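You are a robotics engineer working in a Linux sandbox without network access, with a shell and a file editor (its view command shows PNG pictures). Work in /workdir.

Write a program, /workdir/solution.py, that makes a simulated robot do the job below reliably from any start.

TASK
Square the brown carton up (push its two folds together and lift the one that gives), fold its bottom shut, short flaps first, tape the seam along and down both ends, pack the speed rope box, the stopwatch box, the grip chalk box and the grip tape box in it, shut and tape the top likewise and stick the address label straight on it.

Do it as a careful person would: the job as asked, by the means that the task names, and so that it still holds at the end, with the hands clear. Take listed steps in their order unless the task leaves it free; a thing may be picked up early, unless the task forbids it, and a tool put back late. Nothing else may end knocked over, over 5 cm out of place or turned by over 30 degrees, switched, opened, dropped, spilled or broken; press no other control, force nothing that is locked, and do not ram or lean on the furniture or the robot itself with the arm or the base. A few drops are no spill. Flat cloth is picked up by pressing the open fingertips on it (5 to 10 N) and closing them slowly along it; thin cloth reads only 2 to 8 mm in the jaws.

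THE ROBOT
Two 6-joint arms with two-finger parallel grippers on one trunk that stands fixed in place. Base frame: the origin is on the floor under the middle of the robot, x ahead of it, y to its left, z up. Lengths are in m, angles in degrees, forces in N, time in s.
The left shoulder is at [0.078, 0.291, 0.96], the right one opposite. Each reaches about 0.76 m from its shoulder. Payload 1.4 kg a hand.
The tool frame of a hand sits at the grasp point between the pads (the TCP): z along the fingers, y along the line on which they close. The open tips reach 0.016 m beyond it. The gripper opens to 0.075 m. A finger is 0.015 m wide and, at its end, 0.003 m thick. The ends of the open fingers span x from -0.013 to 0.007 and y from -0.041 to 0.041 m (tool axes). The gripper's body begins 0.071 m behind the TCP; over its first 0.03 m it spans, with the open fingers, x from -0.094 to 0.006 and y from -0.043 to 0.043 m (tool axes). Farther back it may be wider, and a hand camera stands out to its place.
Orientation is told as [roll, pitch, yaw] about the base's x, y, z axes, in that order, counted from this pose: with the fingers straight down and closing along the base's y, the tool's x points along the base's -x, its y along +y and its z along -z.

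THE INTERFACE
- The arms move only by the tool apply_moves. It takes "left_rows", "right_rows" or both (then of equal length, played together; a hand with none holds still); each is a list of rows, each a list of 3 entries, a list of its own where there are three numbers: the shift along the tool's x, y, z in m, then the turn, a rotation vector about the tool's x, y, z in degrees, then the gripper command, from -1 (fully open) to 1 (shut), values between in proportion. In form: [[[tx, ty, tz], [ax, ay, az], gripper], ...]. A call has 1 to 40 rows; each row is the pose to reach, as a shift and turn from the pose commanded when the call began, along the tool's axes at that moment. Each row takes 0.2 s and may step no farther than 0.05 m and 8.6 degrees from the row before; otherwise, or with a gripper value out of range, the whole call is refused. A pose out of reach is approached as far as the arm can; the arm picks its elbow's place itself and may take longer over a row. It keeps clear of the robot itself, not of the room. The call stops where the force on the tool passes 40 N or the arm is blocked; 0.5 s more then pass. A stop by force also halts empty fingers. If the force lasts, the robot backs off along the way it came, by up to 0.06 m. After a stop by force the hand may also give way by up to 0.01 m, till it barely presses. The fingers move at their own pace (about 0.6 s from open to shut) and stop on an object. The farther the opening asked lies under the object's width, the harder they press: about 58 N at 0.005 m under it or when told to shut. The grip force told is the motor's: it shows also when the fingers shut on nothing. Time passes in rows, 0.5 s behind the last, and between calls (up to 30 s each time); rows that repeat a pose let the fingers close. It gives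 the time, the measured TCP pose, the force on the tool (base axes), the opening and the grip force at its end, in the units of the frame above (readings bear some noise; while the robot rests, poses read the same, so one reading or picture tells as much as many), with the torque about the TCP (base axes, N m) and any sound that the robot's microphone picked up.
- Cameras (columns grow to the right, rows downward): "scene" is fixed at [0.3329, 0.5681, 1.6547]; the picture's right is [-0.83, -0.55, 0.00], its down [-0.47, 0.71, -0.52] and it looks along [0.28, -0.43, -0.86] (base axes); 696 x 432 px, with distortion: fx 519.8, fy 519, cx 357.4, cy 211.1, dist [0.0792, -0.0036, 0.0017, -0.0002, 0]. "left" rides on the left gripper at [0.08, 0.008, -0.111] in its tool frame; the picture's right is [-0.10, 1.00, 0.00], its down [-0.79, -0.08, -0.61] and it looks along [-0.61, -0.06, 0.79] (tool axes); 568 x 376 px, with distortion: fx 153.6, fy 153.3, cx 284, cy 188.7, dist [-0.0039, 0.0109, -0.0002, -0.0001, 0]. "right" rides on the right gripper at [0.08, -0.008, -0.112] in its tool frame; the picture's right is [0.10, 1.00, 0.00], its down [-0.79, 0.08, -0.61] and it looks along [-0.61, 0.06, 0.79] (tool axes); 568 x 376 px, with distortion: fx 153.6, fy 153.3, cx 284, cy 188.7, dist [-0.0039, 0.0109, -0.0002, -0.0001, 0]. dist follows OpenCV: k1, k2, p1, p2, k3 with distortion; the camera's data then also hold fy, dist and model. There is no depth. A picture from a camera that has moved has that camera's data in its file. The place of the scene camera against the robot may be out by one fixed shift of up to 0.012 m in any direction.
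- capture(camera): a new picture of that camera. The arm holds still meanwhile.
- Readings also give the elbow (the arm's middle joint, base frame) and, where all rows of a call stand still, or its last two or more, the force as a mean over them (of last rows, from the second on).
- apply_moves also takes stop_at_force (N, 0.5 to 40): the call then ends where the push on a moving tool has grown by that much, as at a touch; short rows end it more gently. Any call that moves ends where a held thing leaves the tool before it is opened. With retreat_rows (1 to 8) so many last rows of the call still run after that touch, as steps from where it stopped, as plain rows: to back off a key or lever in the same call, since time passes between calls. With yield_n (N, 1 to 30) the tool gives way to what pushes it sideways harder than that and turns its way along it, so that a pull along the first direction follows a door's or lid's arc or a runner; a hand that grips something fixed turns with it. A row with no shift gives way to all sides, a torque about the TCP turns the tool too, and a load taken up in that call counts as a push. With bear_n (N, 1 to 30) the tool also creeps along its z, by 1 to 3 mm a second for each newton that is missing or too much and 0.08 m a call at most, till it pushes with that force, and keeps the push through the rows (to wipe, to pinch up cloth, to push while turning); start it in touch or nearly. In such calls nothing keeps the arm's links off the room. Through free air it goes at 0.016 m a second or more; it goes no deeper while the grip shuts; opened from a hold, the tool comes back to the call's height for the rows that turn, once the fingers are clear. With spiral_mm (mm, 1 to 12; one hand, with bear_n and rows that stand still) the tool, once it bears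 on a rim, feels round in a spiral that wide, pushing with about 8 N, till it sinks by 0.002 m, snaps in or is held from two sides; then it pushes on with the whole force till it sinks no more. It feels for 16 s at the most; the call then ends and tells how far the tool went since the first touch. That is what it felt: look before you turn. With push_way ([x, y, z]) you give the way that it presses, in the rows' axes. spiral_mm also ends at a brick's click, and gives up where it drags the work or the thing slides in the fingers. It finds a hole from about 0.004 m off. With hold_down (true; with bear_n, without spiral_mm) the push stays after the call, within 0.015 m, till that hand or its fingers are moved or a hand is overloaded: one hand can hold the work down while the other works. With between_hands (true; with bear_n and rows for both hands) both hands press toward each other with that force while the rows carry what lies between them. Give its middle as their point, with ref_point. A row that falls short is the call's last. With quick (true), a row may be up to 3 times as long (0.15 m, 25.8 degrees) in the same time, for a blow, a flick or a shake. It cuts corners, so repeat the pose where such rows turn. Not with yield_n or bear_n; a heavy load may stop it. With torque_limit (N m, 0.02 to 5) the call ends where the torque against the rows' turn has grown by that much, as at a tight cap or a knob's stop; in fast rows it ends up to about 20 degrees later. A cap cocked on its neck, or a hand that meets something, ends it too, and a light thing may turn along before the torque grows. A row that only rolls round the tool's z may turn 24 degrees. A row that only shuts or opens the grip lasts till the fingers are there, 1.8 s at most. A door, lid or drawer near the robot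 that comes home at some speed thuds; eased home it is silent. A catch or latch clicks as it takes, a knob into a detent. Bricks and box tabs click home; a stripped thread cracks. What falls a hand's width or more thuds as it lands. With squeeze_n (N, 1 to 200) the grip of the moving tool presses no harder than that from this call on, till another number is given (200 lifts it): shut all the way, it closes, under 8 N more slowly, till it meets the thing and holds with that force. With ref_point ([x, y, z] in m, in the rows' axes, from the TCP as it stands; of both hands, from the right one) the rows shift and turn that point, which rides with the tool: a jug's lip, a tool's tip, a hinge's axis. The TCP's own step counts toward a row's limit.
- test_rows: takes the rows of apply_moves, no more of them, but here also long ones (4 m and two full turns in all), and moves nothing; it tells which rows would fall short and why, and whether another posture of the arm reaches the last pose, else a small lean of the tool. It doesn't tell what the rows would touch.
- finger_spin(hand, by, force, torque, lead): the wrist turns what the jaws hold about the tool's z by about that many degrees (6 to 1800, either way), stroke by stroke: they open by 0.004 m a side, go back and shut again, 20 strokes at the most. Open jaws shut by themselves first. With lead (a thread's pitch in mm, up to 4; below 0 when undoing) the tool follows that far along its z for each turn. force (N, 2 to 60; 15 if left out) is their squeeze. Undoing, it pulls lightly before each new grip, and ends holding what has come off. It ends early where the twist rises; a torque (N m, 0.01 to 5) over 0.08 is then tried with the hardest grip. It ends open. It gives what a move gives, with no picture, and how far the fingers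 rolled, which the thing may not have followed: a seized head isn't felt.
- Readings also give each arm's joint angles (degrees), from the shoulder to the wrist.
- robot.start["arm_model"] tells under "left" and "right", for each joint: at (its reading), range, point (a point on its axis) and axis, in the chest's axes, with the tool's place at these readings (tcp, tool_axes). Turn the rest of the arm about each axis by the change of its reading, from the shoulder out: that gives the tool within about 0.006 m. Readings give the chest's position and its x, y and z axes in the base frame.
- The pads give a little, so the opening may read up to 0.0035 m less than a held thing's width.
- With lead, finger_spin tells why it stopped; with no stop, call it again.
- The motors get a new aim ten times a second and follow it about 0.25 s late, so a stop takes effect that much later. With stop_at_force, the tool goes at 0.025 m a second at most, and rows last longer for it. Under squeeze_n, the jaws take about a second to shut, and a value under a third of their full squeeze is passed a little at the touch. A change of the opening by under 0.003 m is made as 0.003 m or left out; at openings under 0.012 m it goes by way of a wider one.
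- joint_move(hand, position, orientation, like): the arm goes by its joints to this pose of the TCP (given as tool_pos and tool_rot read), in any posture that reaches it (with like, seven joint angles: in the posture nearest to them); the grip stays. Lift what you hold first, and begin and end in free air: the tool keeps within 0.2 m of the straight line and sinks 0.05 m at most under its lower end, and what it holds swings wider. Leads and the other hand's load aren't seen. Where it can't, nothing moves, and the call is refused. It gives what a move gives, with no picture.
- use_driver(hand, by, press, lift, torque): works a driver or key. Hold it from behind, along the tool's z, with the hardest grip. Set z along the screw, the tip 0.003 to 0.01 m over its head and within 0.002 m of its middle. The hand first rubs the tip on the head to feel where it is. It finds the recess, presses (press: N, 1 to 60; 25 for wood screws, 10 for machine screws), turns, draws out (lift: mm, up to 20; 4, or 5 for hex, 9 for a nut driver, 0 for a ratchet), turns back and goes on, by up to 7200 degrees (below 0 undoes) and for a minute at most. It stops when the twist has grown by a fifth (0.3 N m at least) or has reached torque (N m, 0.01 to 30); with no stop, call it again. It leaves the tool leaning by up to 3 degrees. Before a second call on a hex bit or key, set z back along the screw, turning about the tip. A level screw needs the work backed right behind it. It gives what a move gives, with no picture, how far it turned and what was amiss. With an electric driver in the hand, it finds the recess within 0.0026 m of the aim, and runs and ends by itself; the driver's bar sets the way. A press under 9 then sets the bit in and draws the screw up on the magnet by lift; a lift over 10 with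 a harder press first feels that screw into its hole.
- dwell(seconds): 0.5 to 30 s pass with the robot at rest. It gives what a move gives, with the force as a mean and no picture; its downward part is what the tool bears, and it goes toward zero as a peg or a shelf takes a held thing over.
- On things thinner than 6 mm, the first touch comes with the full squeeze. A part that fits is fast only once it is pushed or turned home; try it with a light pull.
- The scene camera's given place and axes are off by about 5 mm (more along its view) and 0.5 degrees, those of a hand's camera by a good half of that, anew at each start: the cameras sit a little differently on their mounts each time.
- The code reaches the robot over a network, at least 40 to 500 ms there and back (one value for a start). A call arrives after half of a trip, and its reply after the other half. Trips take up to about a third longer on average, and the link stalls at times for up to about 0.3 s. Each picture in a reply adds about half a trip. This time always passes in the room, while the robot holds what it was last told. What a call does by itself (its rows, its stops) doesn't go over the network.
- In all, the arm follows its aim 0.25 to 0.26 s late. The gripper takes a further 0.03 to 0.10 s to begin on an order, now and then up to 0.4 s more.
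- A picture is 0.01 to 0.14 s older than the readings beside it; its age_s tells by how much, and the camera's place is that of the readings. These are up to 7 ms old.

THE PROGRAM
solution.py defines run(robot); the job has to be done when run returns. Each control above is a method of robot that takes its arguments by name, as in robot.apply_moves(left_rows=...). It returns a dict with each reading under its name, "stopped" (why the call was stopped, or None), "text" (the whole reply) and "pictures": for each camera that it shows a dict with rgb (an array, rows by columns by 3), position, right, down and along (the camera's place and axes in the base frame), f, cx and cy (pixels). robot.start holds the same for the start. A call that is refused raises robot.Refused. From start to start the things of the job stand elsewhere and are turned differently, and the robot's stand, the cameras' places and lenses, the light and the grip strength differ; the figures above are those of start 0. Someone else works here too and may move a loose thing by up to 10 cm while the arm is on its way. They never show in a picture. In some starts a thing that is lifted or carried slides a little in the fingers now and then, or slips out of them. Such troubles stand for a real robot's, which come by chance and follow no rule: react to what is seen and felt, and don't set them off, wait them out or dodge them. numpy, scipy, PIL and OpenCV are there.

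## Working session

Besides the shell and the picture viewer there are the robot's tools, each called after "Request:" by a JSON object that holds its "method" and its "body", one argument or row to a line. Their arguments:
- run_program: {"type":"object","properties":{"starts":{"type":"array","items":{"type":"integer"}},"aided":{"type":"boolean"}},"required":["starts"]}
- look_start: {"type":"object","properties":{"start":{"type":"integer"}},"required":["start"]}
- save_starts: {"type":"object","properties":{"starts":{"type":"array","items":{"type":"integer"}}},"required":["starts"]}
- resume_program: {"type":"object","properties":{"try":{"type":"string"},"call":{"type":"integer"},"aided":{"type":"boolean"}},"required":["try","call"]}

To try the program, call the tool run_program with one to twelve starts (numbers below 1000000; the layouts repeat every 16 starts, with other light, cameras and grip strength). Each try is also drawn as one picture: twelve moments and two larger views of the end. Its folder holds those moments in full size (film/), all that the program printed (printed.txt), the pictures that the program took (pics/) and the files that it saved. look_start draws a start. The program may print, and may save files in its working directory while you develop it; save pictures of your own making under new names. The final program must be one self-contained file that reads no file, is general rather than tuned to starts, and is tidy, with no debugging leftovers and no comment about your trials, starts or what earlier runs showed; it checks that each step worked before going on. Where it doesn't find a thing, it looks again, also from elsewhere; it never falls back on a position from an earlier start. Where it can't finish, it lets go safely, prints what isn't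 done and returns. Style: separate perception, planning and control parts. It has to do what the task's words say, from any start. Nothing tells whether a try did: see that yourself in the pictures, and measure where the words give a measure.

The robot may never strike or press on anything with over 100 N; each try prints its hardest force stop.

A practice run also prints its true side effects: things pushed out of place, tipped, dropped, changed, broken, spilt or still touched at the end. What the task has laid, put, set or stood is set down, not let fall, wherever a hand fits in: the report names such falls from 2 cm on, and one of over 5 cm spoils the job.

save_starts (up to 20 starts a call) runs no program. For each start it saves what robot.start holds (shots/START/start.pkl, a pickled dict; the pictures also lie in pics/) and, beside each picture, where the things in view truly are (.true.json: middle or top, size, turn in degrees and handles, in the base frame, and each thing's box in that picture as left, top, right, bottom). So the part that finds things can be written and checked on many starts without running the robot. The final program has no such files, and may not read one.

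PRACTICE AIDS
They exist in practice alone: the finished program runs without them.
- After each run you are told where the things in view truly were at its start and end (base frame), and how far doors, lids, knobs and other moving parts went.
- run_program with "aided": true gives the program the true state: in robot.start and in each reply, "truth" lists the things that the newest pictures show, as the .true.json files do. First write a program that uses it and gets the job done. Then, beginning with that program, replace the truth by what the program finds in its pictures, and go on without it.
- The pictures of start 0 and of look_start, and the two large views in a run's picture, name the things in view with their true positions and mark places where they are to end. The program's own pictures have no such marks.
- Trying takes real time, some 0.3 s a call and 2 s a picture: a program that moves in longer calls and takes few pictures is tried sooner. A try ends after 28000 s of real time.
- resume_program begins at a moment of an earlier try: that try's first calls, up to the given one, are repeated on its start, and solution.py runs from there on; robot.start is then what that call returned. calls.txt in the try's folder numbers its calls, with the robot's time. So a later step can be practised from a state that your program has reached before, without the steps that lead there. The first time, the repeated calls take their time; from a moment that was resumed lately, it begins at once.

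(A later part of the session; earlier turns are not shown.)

View /workdir/v/a.png

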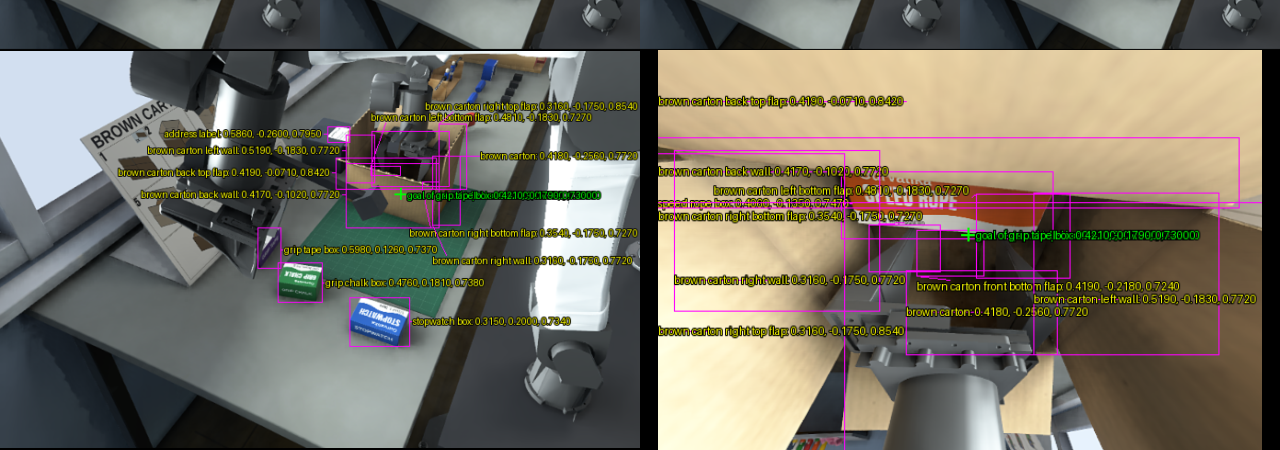

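```bash
cd /workdir; ls dev dev/src runs | head -150
```

```text
dev:
__pycache__
an1.py
an10.py
an11.py
an12.py
an13.py
an14.py
an15.py
an16.py
an17.py
an18.py
an19.py
an2.py
an20.py
an21.py
an22.py
an23.py
an24.py
an25.py
an26.py
an27.py
an28.py
an3.py
an4.py
an5.py
an6.py
an7.py
an8.py
an9.py
cal
dk.py
e1.py
fl.py
hist.py
kin0.py
kit.py
mock.py
p.sh
probeS.pkl
src
t.py

dev/src:
00_geometry.py
10_calibration.py
30_control.py
60_job.py

runs:
002_start4
003_start4
004_start4
005_start9
006_start4
006_start9
007_start9
008_start9
009_start9
010_start9
011_start9
012_start9
013_start9
014_start9
015_start9
016_start9
017_start9
018_start9
019_start9
020_start9
021_start9
022_start9
023_start9
024_start9
025_start9
026_start9
027_start9
028_start9
029_start9
030_start9
031_start9
032_start9
033_start9
034_start9
035_start9
036_start9
037_start9
038_start9
039_start9
040_start9
041_start9
042_start9
043_start9
044_start9
045_start9
046_start9
047_start9
048_start9
049_start9
050_start9
051_start9
052_start9
053_start9
054_start9
055_start9
056_start9
057_start9
058_start9
059_start9
060_start9
061_start9
062_start9
063_start9
064_start9
065_start9
066_start9
067_start9
068_start9
069_start9
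```

```bash
cd /workdir; cat dev/src/00_geometry.py
```

```text
import cv2
import numpy as np
from scipy.optimize import least_squares
from scipy.spatial.transform import Rotation

# =====================================================================================
# Geometry: rotations, the arms' kinematics, cameras
# =====================================================================================

HANDS = ("left", "right")
X, Y, Z = np.eye(3)
FINGERS_DOWN = np.diag([-1.0, 1.0, -1.0])


class Failed(Exception):
    """A step that could not be done or confirmed."""


def vec(*values):
    return np.array(values, float)


def unit(v):
    return np.asarray(v, float) / np.linalg.norm(v)


def wrap(angle, period=360.0):
    return (angle + period / 2) % period - period / 2


def cosd(angle):
    return np.cos(np.radians(angle))


def sind(angle):
    return np.sin(np.radians(angle))


def atand(y, x):
    return np.degrees(np.arctan2(y, x))


def rx(a):
    c, s = cosd(a), sind(a)
    return np.array([[1, 0, 0], [0, c, -s], [0, s, c]])


def ry(a):
    c, s = cosd(a), sind(a)
    return np.array([[c, 0, s], [0, 1, 0], [-s, 0, c]])


def rz(a):
    c, s = cosd(a), sind(a)
    return np.array([[c, -s, 0], [s, c, 0], [0, 0, 1]])


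def rotation(rotvec):
    return cv2.Rodrigues(np.radians(np.asarray(rotvec, float)))[0]


def rotvec(R):
    return Rotation.from_matrix(R).as_rotvec(degrees=True)


def from_rpy(roll, pitch, yaw):
    return rz(yaw) @ ry(pitch) @ rx(roll) @ FINGERS_DOWN


def to_rpy(R):
    return Rotation.from_matrix(R @ FINGERS_DOWN).as_euler("xyz", degrees=True)


def axes(z, x):
    """The rotation with this z axis whose x axis lies nearest to x."""
    z = unit(z)
    x = unit(np.asarray(x, float) - z * np.dot(x, z))
    return np.column_stack([x, np.cross(z, x), z])


class Pose:
    """A rigid frame: position p and rotation R."""

    def __init__(self, p, R=np.eye(3)):
        self.p, self.R = np.array(p, float), np.array(R, float)

    def __matmul__(self, other):
        return Pose(self.p + self.R @ other.p, self.R @ other.R)

    def __add__(self, shift):
        return Pose(self.p + shift, self.R)

    def __sub__(self, shift):
        return Pose(self.p - shift, self.R)

    def inverse(self):
        return Pose(-self.R.T @ self.p, self.R.T)

    def at(self, *point):
        """Local points (one as three numbers, or an array of them) in the outer frame."""
        return self.p + np.asarray(point[0] if len(point) == 1 else point, float) @ self.R.T

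    def local(self, points):
        return (np.asarray(points, float) - self.p) @ self.R

    def blend(self, other, t):
        return Pose(self.p + t * (other.p - self.p), self.R @ rotation(t * rotvec(self.R.T @ other.R)))

    def gap(self, other):
        """Distance and angle to another pose."""
        return np.linalg.norm(other.p - self.p), np.linalg.norm(rotvec(self.R.T @ other.R))

    @property
    def yaw(self):
        return atand(self.R[1, 0], self.R[0, 0])


class Arm:
    """Kinematics of one arm, with its calibration. Joint vectors are readings, in degrees."""

    LOW = vec(-148, -88, 17, -88, 2, -118)
    HIGH = vec(173, 118, 175, 88, 178, 118)
    UPPER, FORE, WRIST = 0.264, vec(-0.06, 0, 0.245), 0.074
    TOOL = vec(0.044, 0, 0.1663)
    TRUNK = vec(0.103, 0.267, 0.83)

    def __init__(self, name):
        self.name = name
        self.side = 1 if name == "right" else -1
        self.base = vec(0.06, -0.3 * self.side, 0.96)
        self.offsets = np.zeros(6)
        self.mount = None

    def chain(self, q):
        """Shoulder, elbow and the two wrist points, and the tool's pose, at these joint angles."""
        s = self.side
        R = rz(s * q[0])
        shoulder = self.base + 0.02 * R[:, 0]
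        R = R @ ry(q[1])
        elbow = shoulder + self.UPPER * R[:, 2]
        R = R @ ry(q[2])
        wrist = elbow + R @ self.FORE
        R = R @ ry(q[3])
        cuff = wrist + self.WRIST * R[:, 2]
        R = R @ rx(s * (q[4] - 90)) @ rz(s * q[5])
        return [shoulder, elbow, wrist, cuff], Pose(cuff + R @ self.TOOL, R)

    def solve(self, pose):
        """Joint angles of the elbow-up posture at this pose, or None if it is too far."""
        s = self.side
        w = pose.p - pose.R @ self.TOOL - self.base
        turn = atand(w[1], w[0])
        M = rz(-turn) @ pose.R
        swing = np.degrees(np.arcsin(np.clip(-M[1, 2], -1, 1)))
        pitch = atand(M[0, 2], M[2, 2])
        N = (ry(pitch) @ rx(swing)).T @ M
        r = np.hypot(w[0], w[1]) - 0.02 - self.WRIST * sind(pitch)
        z = w[2] - self.WRIST * cosd(pitch)
        fore = np.linalg.norm(self.FORE)
        c = (r * r + z * z - self.UPPER ** 2 - fore ** 2) / (2 * self.UPPER * fore)
        if abs(c) > 1:
            return None
        bend = np.degrees(np.arccos(c))
        lift = atand(r, z) - atand(fore * sind(bend), self.UPPER + fore * cosd(bend))
        elbow = bend - atand(self.FORE[0], self.FORE[2])
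        return vec(s * turn, lift, elbow, wrap(pitch - lift - elbow), 90 + s * swing, s * atand(N[1, 0], N[0, 0]))

    def jacobian(self, q):
        """Motion of the tool (linear, angular) for a radian of each joint."""
        (shoulder, elbow, wrist, cuff), tool = self.chain(q + self.offsets)
        pitch = rz(self.side * (q[0] + self.offsets[0]))[:, 1]
        swing = np.cross(pitch, unit(cuff - wrist))
        joints = [(self.base, self.side * Z), (shoulder, pitch), (elbow, pitch), (wrist, pitch),
                  (cuff, self.side * swing), (cuff, self.side * tool.R[:, 2])]
        return np.array([np.r_[np.cross(axis, tool.p - point), axis] for point, axis in joints]).T

    def weight(self, q):
        """The torques with which the motors bear the arm itself."""
        (shoulder, elbow, wrist, cuff), tool = self.chain(q + self.offsets)
        masses = [((shoulder + elbow) / 2, 11.8), ((elbow + wrist) / 2, 8.8), ((wrist + cuff) / 2, 4.4), (cuff, 3.4),
                  (tool.at(-0.035, 0, -0.1), 7.4)]
        wrenches = np.array([force * np.r_[Z, np.cross(point - tool.p, Z)] for point, force in masses])
        return np.r_[0, np.triu(self.jacobian(q).T[1:] @ wrenches.T).sum(1)]

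    def nominal(self, q):
        return self.chain(q)[1]

    def tool(self, q):
        """Where the tool truly is at these readings."""
        return self.nominal(q + self.offsets)

    def joints(self, pose):
        """The readings at which the tool truly is at this pose, or None."""
        q = self.solve(pose)
        return None if q is None else q - self.offsets

    def clearance(self, q):
        """About how far the wrist and the hand stay from the trunk."""
        (_, _, wrist, cuff), tool = self.chain(q + self.offsets)
        points = np.array([wrist, cuff, *tool.at([(0.08, 0, -0.125), (-0.06, 0.03, -0.09), (-0.06, -0.03, -0.09)])])
        points[:, 1] = abs(points[:, 1])
        return (np.linalg.norm(np.maximum(points - self.TRUNK, 0), axis=1) - (0.105, 0.096, 0.08, 0.11, 0.11)).min()

    def margin(self, pose):
        """Degrees left to the nearest joint limit (or to the trunk); negative if the pose is out of reach."""
        q = self.joints(pose)
        return -99.0 if q is None else min((q - self.LOW).min(), (self.HIGH - q).min(), 300 * self.clearance(q))

    def eased(self, pose, margin=3.0):
        """The pose, leaning toward the shoulder as little as it takes to be within reach."""
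        across = unit(np.cross(pose.p - self.base, Z))
        for lean in range(0, 50, 2):
            leaning = Pose(pose.p, rotation(lean * across) @ pose.R)
            if self.margin(leaning) >= margin:
                return leaning
        return pose


class View:
    """A picture with its camera."""

    def __init__(self, picture, name, joints=None):
        self.name, self.joints = name, joints
        self.rgb = np.ascontiguousarray(picture["rgb"], np.uint8)
        u, _, v = np.linalg.svd(np.column_stack([picture["right"], picture["down"], picture["along"]]))
        self.pose = Pose(picture["position"], u @ v)
        self.K = np.array([[picture["f"], 0, picture["cx"]], [0, picture.get("fy", picture["f"]), picture["cy"]], [0, 0, 1]])
        self.dist = np.array(picture.get("dist", [0] * 5), float)

    def project(self, points):
        """Pixels of these points; those far off the camera's axis come out far off the picture."""
        c = self.pose.local(points)
        ahead = c[..., 2] > 0.35 * np.linalg.norm(c, axis=-1)
        x, y = np.moveaxis(c[..., :2] / np.where(ahead, c[..., 2], 1.0)[..., None], -1, 0)
        k1, k2, p1, p2, k3 = self.dist
        r = x * x + y * y
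        gain = 1 + r * (k1 + r * (k2 + r * k3))
        u = x * gain + 2 * p1 * x * y + p2 * (r + 2 * x * x)
        v = y * gain + p1 * (r + 2 * y * y) + 2 * p2 * x * y
        pixels = np.stack([u * self.K[0, 0] + self.K[0, 2], v * self.K[1, 1] + self.K[1, 2]], -1)
        return np.where(ahead[..., None], pixels, -1e4)

    def bearings(self, pixels):
        """Unit rays of these pixels in the camera's own frame."""
        points = np.asarray(pixels, float).reshape(-1, 1, 2)
        n = cv2.undistortPointsIter(points, self.K, self.dist, None, None, (3, 40, 1e-7)).reshape(-1, 2)
        rays = np.column_stack([n, np.ones(len(n))])
        return rays / np.linalg.norm(rays, axis=1, keepdims=True)

    def on_level(self, pixels, z):
        rays = self.bearings(pixels) @ self.pose.R.T
        return self.pose.p + rays * ((z - self.pose.p[2]) / rays[:, 2])[:, None]
```

```bash
cd /workdir; cat dev/src/30_control.py; cat dev/src/60_job.py
```

```text
# =====================================================================================
# Control: motion of the two hands
# =====================================================================================

OPEN, SHUT, MAX_OPENING = -1.0, 1.0, 0.075
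TIP = vec(0, 0, 0.016)
FREE = np.zeros(3)


def grip_for(opening):
    return float(np.clip(1 - 2 * opening / MAX_OPENING, OPEN, SHUT))


class Way:
    """A waypoint: the tool's pose, the grip, and the force it is to exert at a point given in its own frame.

    What is left out stays as it was."""

    def __init__(self, pose=None, grip=None, push=None, at=TIP):
        self.pose, self.grip, self.push, self.at = pose, grip, push, at


class Hands:
    """Moves the hands along paths of true poses, making up for the joints' offsets and friction."""

    FRICTION, LOAD_FRICTION = vec(0.45, 0.33, 0.3, 0.75, 0.7, 0.75), 0.17
    STIFFNESS = np.radians(vec(80, 80, 80, 10, 10, 10))

    def __init__(self, robot):
        self.robot = robot
        self.reading = robot.start
        self.arms = {name: Arm(name) for name in HANDS}
        self.sent = {name: self.read_pose(name) for name in HANDS}
        self.aim = {name: self.joints(name) for name in HANDS}
        self.lead = {name: np.zeros(6) for name in HANDS}
        self.grip = {name: OPEN for name in HANDS}
        self.push = {name: np.zeros(6) for name in HANDS}
        self.load = {name: None for name in HANDS}
        for name, arm in self.arms.items():
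            arm.mount = self.sent[name].inverse() @ View(robot.start["pictures"][name], name).pose

    # ---- readings

    def call(self, control, **arguments):
        reply = getattr(self.robot, control)(**arguments)
        if "left_tool_pos" in reply:
            self.reading = reply
        return reply

    def read_pose(self, hand):
        return Pose(self.reading[hand + "_tool_pos"], from_rpy(*self.reading[hand + "_tool_rot"]))

    def joints(self, hand):
        return np.delete(np.array(self.reading[hand + "_joint angles"], float), 2)

    def pose(self, hand):
        """Where the tool truly is."""
        return self.arms[hand].tool(self.joints(hand))

    def target(self, hand):
        """Where the tool was last told to be."""
        return self.arms[hand].tool(self.aim[hand])

    def opening(self, hand):
        return self.reading[hand + "_width"]

    def look(self, camera):
        view = View(self.call("capture", camera=camera)["pictures"][camera], camera)
        view.hidden = np.zeros(view.rgb.shape[:2], bool)
        if camera in HANDS:
            view.joints = self.joints(camera)
            view.pose = self.pose(camera) @ self.arms[camera].mount
            view.hidden = gripper_mask(view, self.arms[camera], self.opening(camera))
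        return view

    # ---- motion

    def strain(self, hand, q, wrench):
        """How far the joints must be told beyond q to exert this wrench and to bear what the hand carries."""
        arm = self.arms[hand]
        if self.load[hand]:
            weight, centre = self.load[hand]
            wrench = wrench + weight * np.r_[Z, np.cross(arm.tool(q).R @ centre, Z)]
        return arm.jacobian(q).T @ wrench / self.STIFFNESS

    def play(self, tracks, rest=1, **options):
        """Plays tracks of (joints, grip, wrench), one entry a row, for one hand or both together."""
        rows = {}
        for hand, track in tracks.items():
            arm, lead = self.arms[hand], self.lead[hand]
            last = self.aim[hand] + self.strain(hand, self.aim[hand], self.push[hand])
            rows[hand] = []
            for q, grip, wrench in track + track[-1:] * rest:
                strained = q + self.strain(hand, q, wrench)
                friction = self.FRICTION + self.LOAD_FRICTION * abs(arm.weight(q) / self.STIFFNESS + strained - q)
                lead = np.clip(lead + 6 * (strained - last), -friction, friction)
                rows[hand].append((arm.nominal(np.clip(strained + lead, arm.LOW + 0.3, arm.HIGH - 0.3)), grip))
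                last = strained
            self.aim[hand], self.lead[hand], self.push[hand] = q, lead, wrench
        steps, last = [], {hand: self.sent[hand] for hand in tracks}
        for row in zip(*rows.values()):
            gaps = np.array([last[hand].gap(pose) for hand, (pose, _) in zip(tracks, row)])
            parts = int((gaps / (0.048, 8.3)).max()) + 1
            steps += [{hand: (last[hand].blend(pose, k / parts), grip) for hand, (pose, grip) in zip(tracks, row)}
                      for k in range(1, parts + 1)]
            last = {hand: pose for hand, (pose, _) in zip(tracks, row)}
        for begin in range(0, len(steps), 40):
            arguments = {}
            for hand in tracks:
                back = self.sent[hand].inverse()
                moves = [(back @ step[hand][0], step[hand][1]) for step in steps[begin:begin + 40]]
                arguments[hand + "_rows"] = [[move.p.tolist(), rotvec(move.R).tolist(), float(grip)] for move, grip in moves]
                self.sent[hand], self.grip[hand] = steps[begin:begin + 40][-1][hand]
            reply = self.call("apply_moves", **arguments, **options)
            if reply["stopped"] or "out of reach" in reply["text"]:
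                for hand in tracks:
                    self.resync(hand)
                return False
        return True

    def resync(self, hand):
        """Makes the commanded pose known again after a call that ended early."""
        q, pose = self.joints(hand), self.read_pose(hand)
        try:
            self.call("joint_move", hand=hand, position=pose.p.tolist(), orientation=to_rpy(pose.R).tolist(),
                      like=np.insert(q, 2, 0).tolist())
        except self.robot.Refused:
            pass
        self.sent[hand], self.aim[hand], self.lead[hand], self.push[hand] = pose, q, np.zeros(6), np.zeros(6)

    def follow(self, speed=0.12, spin=30.0, rest=1, curved=False, options=None, **paths):
        """Moves through waypoints (poses or Ways), given per hand; both hands keep in step.

        Legs are straight, or with `curved` straight in joint space."""
        tracks = {hand: [] for hand in paths}
        state = {hand: (self.target(hand), self.aim[hand], self.grip[hand], self.push[hand]) for hand in paths}
        for ways in zip(*paths.values()):
            goal, count = {}, 1
            for hand, way in zip(paths, ways):
                way = way if isinstance(way, Way) else Way(way)
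                before, q_before, grip, wrench_before = state[hand]
                pose = way.pose or before
                q = self.reach(hand, pose) if way.pose else q_before
                wrench = wrench_before if way.push is None else np.r_[way.push, np.cross(pose.R @ way.at, way.push)]
                goal[hand] = (pose, q, grip if way.grip is None else way.grip, wrench)
                distance, angle = before.gap(pose)
                seconds = max(distance / speed, angle / spin, abs(q - q_before).max() / (1.5 * spin),
                              np.linalg.norm((wrench - wrench_before)[:3]) / 12)
                count = max(count, int(np.ceil(seconds / 0.2 - 1e-3)))
            for hand in paths:
                (a, qa, _, wa), (b, qb, grip, wb) = state[hand], goal[hand]
                tracks[hand] += [(qa + t * (qb - qa) if curved or a is b else self.reach(hand, a.blend(b, t)),
                                  grip, wa + t * (wb - wa)) for t in np.arange(1, count + 1) / count]
            state = goal
        return self.play(tracks, rest, **(options or {}))

    def reach(self, hand, pose):
        arm = self.arms[hand]
        if arm.margin(pose) < -2:
            raise Failed(f"the {hand} hand cannot reach {np.round(pose.p, 3).tolist()}")
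        return arm.joints(pose)

    def move(self, hand, *waypoints, **settings):
        return self.follow(**{hand: waypoints}, **settings)

    def shift(self, hand, by, **settings):
        return self.move(hand, self.target(hand) + by, **settings)

    def set_grip(self, hand, grip, squeeze=None):
        return self.move(hand, Way(grip=grip), rest=5, options={"squeeze_n": squeeze} if squeeze else None)

    def exerted(self, hand):
        """The force that the tool exerts, from how far the joints are held back."""
        arm, q = self.arms[hand], self.joints(hand)
        torque = self.STIFFNESS * (arm.solve(self.sent[hand]) - q - self.lead[hand] - self.strain(hand, q, np.zeros(6)))
        J = arm.jacobian(q)
        at_tip = J[:3] + np.cross(J[3:].T, arm.tool(q).R @ TIP).T
        weight = 1 / (self.STIFFNESS * self.FRICTION + self.LOAD_FRICTION * abs(arm.weight(q)))
        return np.linalg.lstsq(at_tip.T * weight[:, None], torque * weight, rcond=None)[0]


# =====================================================================================
# The job
# =====================================================================================

# Joint angles of the right arm for the survey; the left arm mirrors them by taking the same.
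SURVEY = [(5, 10, 85, 80, 90, 0), (-20, 35, 75, 60, 55, 10), (-15, 15, 115, 25, 110, -35), (0, -10, 130, 55, 65, -45),
          (15, 45, 55, 80, 80, -85), (28, 20, 100, 75, 100, -10), (20, 35, 90, 35, 85, 45), (5, 45, 65, 75, 120, 80),
          (-25, 10, 115, 65, 125, -10), (-5, 55, 40, 85, 85, -15), (15, -15, 120, 75, 90, 10)]


def survey(hands):
    """Looks at the table from many postures and calibrates the arms on these pictures."""
    views = []
    for posture in SURVEY:
        hands.follow(speed=0.2, spin=40, rest=4, curved=True,
                     **{hand: [hands.arms[hand].tool(vec(*posture))] for hand in HANDS})
        views += [hands.look(hand) for hand in HANDS]
    agreeing = calibrate_arms(hands.arms, views)
    print("agree", agreeing)
    return views
```

```bash
cd /workdir; cat dev/fl.py
```

```text
from dk import *
SG={'left':-1,'right':1}; OTHER={'left':'right','right':'left'}
def pinch(B,h,side,w0=0.04,lam=45,depth=0.055):
    s=SG[h]; return B@Pose((s*w0,side*0.076,0.048+depth),axes((-s*sind(lam),0,-cosd(lam)),(s,0,0)))
def fold(B,h,th,d=0,r=0.052,out=0):
    s=SG[h]; inw=-s*B.R[:,0]; b=np.interp(th,(0,90,130,150),(52,45,33,20)); n=cosd(th)*inw-sind(th)*Z
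    return tip(B.at(s*0.101,d,0.044)+r*(sind(th)*inw+cosd(th)*Z)-(0.005+out)*n,axes(sind(b)*inw-cosd(b)*Z,-Z-inw)),n
def take(H,B,h,side,**k):
    P=pinch(B,h,side,**k); H.move(h,Way(P+0.06*Z,OPEN,FREE),curved=True); H.move(h,P,speed=0.06,rest=2); H.set_grip(h,SHUT,20); H.move(h,Way(push=-2*Z))
def leave(H,h):
    H.move(h,*[Way(grip=grip_for(w),push=FREE) for w in (0.015,0.03,0.045,0.06)],rest=2); P=H.target(h); H.move(h,Pose(P.p+0.05*Z+A(-0.01,-0.02*SG[h],0),ry(-12)@P.R),speed=0.08)
def crease(H,B,h,seq,see=None):
    o=OTHER[h]; P=H.target(o)
    def ways(th,M,d=0,r=0.052,out=0):
        T,n=fold(B,h,th,d,r,out)
        return {h:[Way(T,SHUT,M/r*n)],o:[Way(P,push=-M/r*(n-n[2]*Z)-2*Z)]}
    th=seq[0][0]
    H.follow(curved=True,**ways(th,0,seq[0][2],0.1 if th<30 else 0.05,0.06)); H.follow(speed=0.06,**ways(th,0,*seq[0][2:],out=0.015))
    for a in seq:
        H.follow(speed=0.04,rest=2,**ways(*a))
        if see and a[0]>=90: H.look(h); state(a[0])
    for th in (110,90,75): H.follow(speed=0.05,**ways(th,0))
    H.follow(**ways(70,0,out=0.06)); H.look(h); state('free')
def longfold(B,h,th,r=0.055,out=0,w=0.0):
    side=-SG[h]; inw=-side*B.R[:,1]; n=cosd(th)*inw-sind(th)*Z
    pitch=np.interp(th,(0,90),(-35,-20) if h=='right' else (-5,-20))
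    R=B.R@rz(90)@from_rpy(SG[h]*45,pitch,0)
    half=0.0075*abs(R[:,0]@n)+0.003*abs(R[:,1]@n)
    return tip(B.at(SG[h]*w,side*0.076,0.048)+r*(sind(th)*inw+cosd(th)*Z)-(0.002+half+out)*n,R),n
def endpinch(B,h,side,th,lam=65,w0=0.08,r=0.055):
    s=SG[h]; F=B@Pose((s*w0,side*0.076,0.048),rx(side*th))
    return F@Pose((0,0,r),axes((-s*sind(lam),0,-cosd(lam)),(0,0,-1)))
def presser(B,z=0.0):
    return tip(B.at(0,-0.018,0.046+z),B.R@rz(90)@from_rpy(0,-25,0))
def turn_flap(H,B,h,side,top,see,lam=72):
    G=lambda th,r=0.055: endpinch(B,h,side,th,lam,0.08,r)
    P=G(0); H.move(h,Way(P+0.05*Z+SG[h]*0.03*B.R[:,0],grip_for(0.05),FREE),curved=True); H.move(h,P,speed=0.06,rest=2); H.set_grip(h,SHUT,30)
    yield
    for ths in ((5,10,20),(30,40),(50,60,top)):
        H.move(h,*[Way(G(th),push=-4*Z,at=G(th).local(B.at(SG[h]*0.075,0,0.05))) for th in ths],spin=20,rest=3); see(ths[-1])
    yield
    H.move(h,Way(G(0.58*top),push=FREE),spin=25,rest=2); H.move(h,*[Way(grip=grip_for(w)) for w in (0.012,0.025)],rest=3); see('open')
    H.shift(h,SG[h]*0.055*B.R[:,0]+0.02*Z,speed=0.08); see('left')
    yield
def straddle(B,w,z=0.0,b=40,y=0):
    return tip(B.at(w,y,0.05+z),axes(sind(b)*B.R[:,0]-cosd(b)*Z,-Z))
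GN=Pose(A(-0.058,-0.017,-0.006),from_rpy(0,-30,0)); GR=Pose(A(-0.062,-0.017,-0.006),from_rpy(0,20,180))
def truegun(): g=TR['red tape gun']; return Pose([*g['centre'][:2],0.749],rz(g['yaw']))
def takegun(H,G,grasp):
    h='right'; P=G@grasp
    H.move(h,Way(P@Pose(A(0,0,-0.08)),grip_for(0.06)),curved=True); H.move(h,P,speed=0.06,rest=3); H.set_grip(h,SHUT,200); H.load[h]=(4.5,grasp.local(A(0.02,0,-0.005)))
def putgun(H,G,grasp):
    h='right'; H.move(h,(G+0.04*Z)@grasp,curved=True); H.move(h,(G+0.002*Z)@grasp,speed=0.05,rest=3); H.load[h]=None; H.move(h,G@grasp,rest=2)
    H.set_grip(h,grip_for(0.06)); H.shift(h,0.08*Z)
HOME=A(5,10,85,65,90,0)
def home(H,*hs): H.follow(curved=True,**{h:[Way(H.arms[h].tool(HOME),push=FREE)] for h in hs or HANDS})
class Taper:
    def __init__(s,H,B,heading):
        s.H=H; s.W=Pose(B.at(0,0,0.05),rz(heading)); s.V=[]; s.hold=22
    def step(s,x,z,a,f=(0,0),look=True,y=0,**k):
        H,W=s.H,s.W; F=W.R@A(f[0],0,f[1])
        w=dict(right=[Way(gunpose(W,x,z,a,y)@GR,push=F,at=GR.local(ROLLER))])
        if s.hold: w['left']=[Way(push=-s.hold*Z-0.5*f[0]*W.R[:,0])]
        H.follow(**w,**{'speed':0.04,'rest':3 if look else 0,**k})
        if look: s.see((x,z,a,f))
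    def see(s,tag):
        H,W=s.H,s.W; G=H.pose('right')@GR.inverse(); s.V.append(H.look('left')); s.V.append(H.look('scene')); state(tag); s.V[-1].c=s.V[-2].c=G.at(ROLLER)
        g=TR['red tape gun']; print('     roller by arm',np.round(W.local(G.at(ROLLER))*1e3),'gun true-arm',np.round((g['centre']-G.p)@W.R*1e3),'F',np.round(H.exerted('right')@W.R,1)); others()
    def tile(s,r=70): tile([crop(v,v.c,r) for v in s.V[1::2]+s.V[::2]],'/workdir/v/a.png',len(s.V)//2,130/r)
def sidefold(B,h,th,r=0.055,out=0):
    side=-SG[h]; inw=-side*B.R[:,1]; n=cosd(th)*inw-sind(th)*Z
    R=axes(sind(45)*B.R[:,0]-cosd(45)*Z+0.55*inw,-Z) if h=="left" else axes(sind(40)*inw-cosd(40)*Z-0.2*B.R[:,0],-Z)
    half=0.0075*abs(R[:,0]@n)+0.003*abs(R[:,1]@n)
    return tip(B.at(SG[h]*0.022,side*0.076,0.048)+r*(sind(th)*inw+cosd(th)*Z)-(0.002+half+out)*n,R),n
def astride(B,th,up=0,r=0.052,w=-0.06):
    half=0.076-r*sind(th)+0.002*cosd(th)
    return straddle(B,w,r*cosd(th)+0.003+up),grip_for(2*half)
def holder(W,up=0):
    d=A(cosd(-60),sind(-60),0); return W@tip(A(0.04,-0.052,up),axes(-sind(60)*d-cosd(60)*Z,-Z)@rz(270))
def truebody():
    B,a=body(); return B
def mocked(H): return type(H.robot).__name__=='Mock'
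def endtip(B,h,w,z,lean,fw,spin,out=0):
    s=SG[h]; n=s*B.R[:,0]; R=axes(-n*sind(lean)+cosd(lean)*(sind(fw)*B.R[:,1]-cosd(fw)*Z),-B.R[:,1])@rz(s*spin)
    half=0.0075*abs(R[:,0]@n)+0.003*abs(R[:,1]@n)
    return tip(B.at(s*(0.103+half+out),w,z),R)
def sidetip(B,h,z,el,heading,roll,out=0):
    """closed tip on the long wall (left hand: +y wall), pointing along a base heading"""
    s=SG[h]; n=-s*B.R[:,1]; d=A(cosd(el)*cosd(heading),s*cosd(el)*sind(heading),-sind(el)); R=axes(d,Z)@rz(s*roll)
    half=0.0075*abs(R[:,0]@n)+0.003*abs(R[:,1]@n)
    return tip(B.at(0,0,z)+(0.078+half+out)*n,R)
def topbody():
    c=TR['C']; a=float(short().split('=')[1]); F=Pose(c['centre'],rz(c['yaw'])); up=c['centre'][2]<0.81
    p=F.at(0.076*cosd(a),0.076*sind(a)*(-1 if up else 1),0); return Pose((*p[:2],0.772 if up else 0.846),rz(wrap(c['yaw']+45,180)-45))
def hinge(B,i):
    """0:+x short, 1:+y long, 2:-x short, 3:-y long; x along hinge, y inward"""
    R=rz(90+90*i); return B@Pose(-R[:,1]*(0.076 if i%2 else 0.101)+Z*(0.048 if i%2 else 0.044),R)
class Pusher:
    def __init__(s,F,sign,hold,w=0,r=0.052): s.F,s.sign,s.hold,s.w,s.r=F,sign,hold,w,r
    def n(s,th): return s.sign*s.F.R@A(0,cosd(th),-sind(th))
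    def stand(s,th,R): n=s.n(th); return (0.002+0.0075*abs(R[:,0]@n)+0.003*abs(R[:,1]@n))*n
    def way(s,th,M=0,gap=0,r=None):
        r=r or s.r; R=s.hold(th); n=s.n(th)
        return Way(tip(s.F.at(s.w,r*sind(th),r*cosd(th))-s.stand(th,R)-gap*n,R),SHUT,M/r*n)
    def angle(s,P,th):
        l=s.F.local(P.at(TIP)+s.stand(th,P.R)); return atand(l[1],l[2]),np.hypot(l[1],l[2])
def swing(H,P,start,goal,M=0.22,step=20,see=None):
    sg=np.sign(goal-start); at={h:start for h in P}; Ms={h:M for h in P}; done=0
    for k in range(12):
        th={h:sg*min(sg*goal,sg*at[h]+step,sg*np.mean(list(at.values()))+step) for h in P}
        H.follow(speed=0.04,rest=2,**{h:[P[h].way(th[h],Ms[h])] for h in P}); o=''
        for h in P:
            at[h],r=P[h].angle(H.pose(h),th[h]); Ms[h]=float(np.clip(Ms[h]+0.006*sg*(th[h]-at[h]),0.1,0.5)); o+=f' {h[0]} cmd {th[h]:.0f} at {at[h]:.0f} r {r*1e3:.0f} M {Ms[h]:.2f}'
        print(o)
        if see and k%2: see(k)
        if all(sg*(goal-a)<4 for a in at.values()): break
BOX={'rope':('speed rope box',A(0.15,0.048,0.036)),'watch':('stopwatch box',A(0.085,0.056,0.028)),'chalk':('grip chalk box',A(0.07,0.052,0.036)),'tape':('grip tape box',A(0.09,0.046,0.034))}
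def truebox(n): t=TR[BOX[n][0]]; return Pose(t['centre'],rz(t['yaw']))
def boxgrasp(n,off,depth,lean): return tip(A(off,0,BOX[n][1][2]/2-depth),from_rpy(0,lean,0))
def boxes(B):
    print('    ',' | '.join(f"{n} {np.round(B.local(TR[f]['centre'])*1e3+A(0,0,42)).astype(int).tolist()} y{wrap(TR[f]['yaw']-B.yaw,180):.0f} t{TR[f]['tilt']}{'' if TR[f]['n']==N[0] else '?'}" for n,(f,s) in BOX.items() if np.linalg.norm(B.local(TR[f]['centre'])[:2])<0.13))
def grab(H,h,P,width,squeeze=15):
    H.move(h,Way(P+0.07*Z,grip_for(min(0.075,width+0.022))),curved=True); H.move(h,P,speed=0.06,rest=2); H.set_grip(h,SHUT,squeeze); print('  grab',h,H.opening(h),H.reading[h+'_gripper_force'])
def ferry(H,n,S):
    h='left'; b=truebox(n); size=BOX[n][1]; best=None
    for f in (0,180):
      for f2 in (0,180):
        for lean in (0,-15,15,-30,30,-45):
            g=boxgrasp(n,0,0.02,lean); P=b@Pose(FREE,rz(f))@g; Q=Pose((*S.p[:2],0.722+size[2]/2),S.R@rz(f2))@g
            m=min(20,*(ARMS[h].margin(x) for x in (P,P+0.07*Z,Q,Q+0.07*Z)))-0.1*abs(lean)
            if best is None or m>best[0]: best=(m,P,Q)
    m,P,Q=best; grab(H,h,P,size[1]); H.shift(h,0.07*Z,rest=3); print('  weight',np.round(H.exerted(h),1))
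    H.move(h,Q+0.07*Z,curved=True); H.move(h,Q,speed=0.06,rest=2); H.set_grip(h,grip_for(size[1]+0.018)); H.shift(h,0.07*Z); H.move(h,H.arms[h].tool(A(-15,10,85,65,90,0)),curved=True)
def carry(H,h,B,E,weight=0.9,see=None):
    g=lambda B,up=0:hinge(B,2)@Pose((0,0,0.055+up),axes((0,0,-1),(1,0,0))@ry(-20))
    H.move(h,Way(g(B,0.06),grip_for(0.05)),curved=True); H.move(h,g(B),speed=0.06,rest=2); H.set_grip(h,SHUT,30)
    H.load[h]=(0.9,g(B).local(B.p))
    H.move(h,g(B,0.004),g(E,0.004),speed=0.05,spin=20); H.load[h]=None; H.move(h,g(E),rest=2)
    if see: see('carried')
    H.move(h,*[Way(grip=grip_for(w)) for w in (0.015,0.03)],rest=2); H.shift(h,0.06*Z)
def handle(B,up=0,w=-0.04,lam=45): return hinge(B,2)@Pose((w,0,0.056+up),axes((sind(lam),0,-cosd(lam)),(-1,0,0)))
def hold(H,B):
    h='left'; P=handle(B); H.move(h,Way(H.arms[h].eased(P+0.09*Z),grip_for(0.04)),curved=True); H.move(h,P,speed=0.06,rest=2); H.set_grip(h,SHUT,30)
def unhold(H):
    h='left'; H.move(h,*[Way(grip=grip_for(w)) for w in (0.015,0.03)],rest=2); H.shift(h,0.06*Z); H.move(h,H.arms[h].tool(A(-15,10,85,65,90,0)),curved=True)
```

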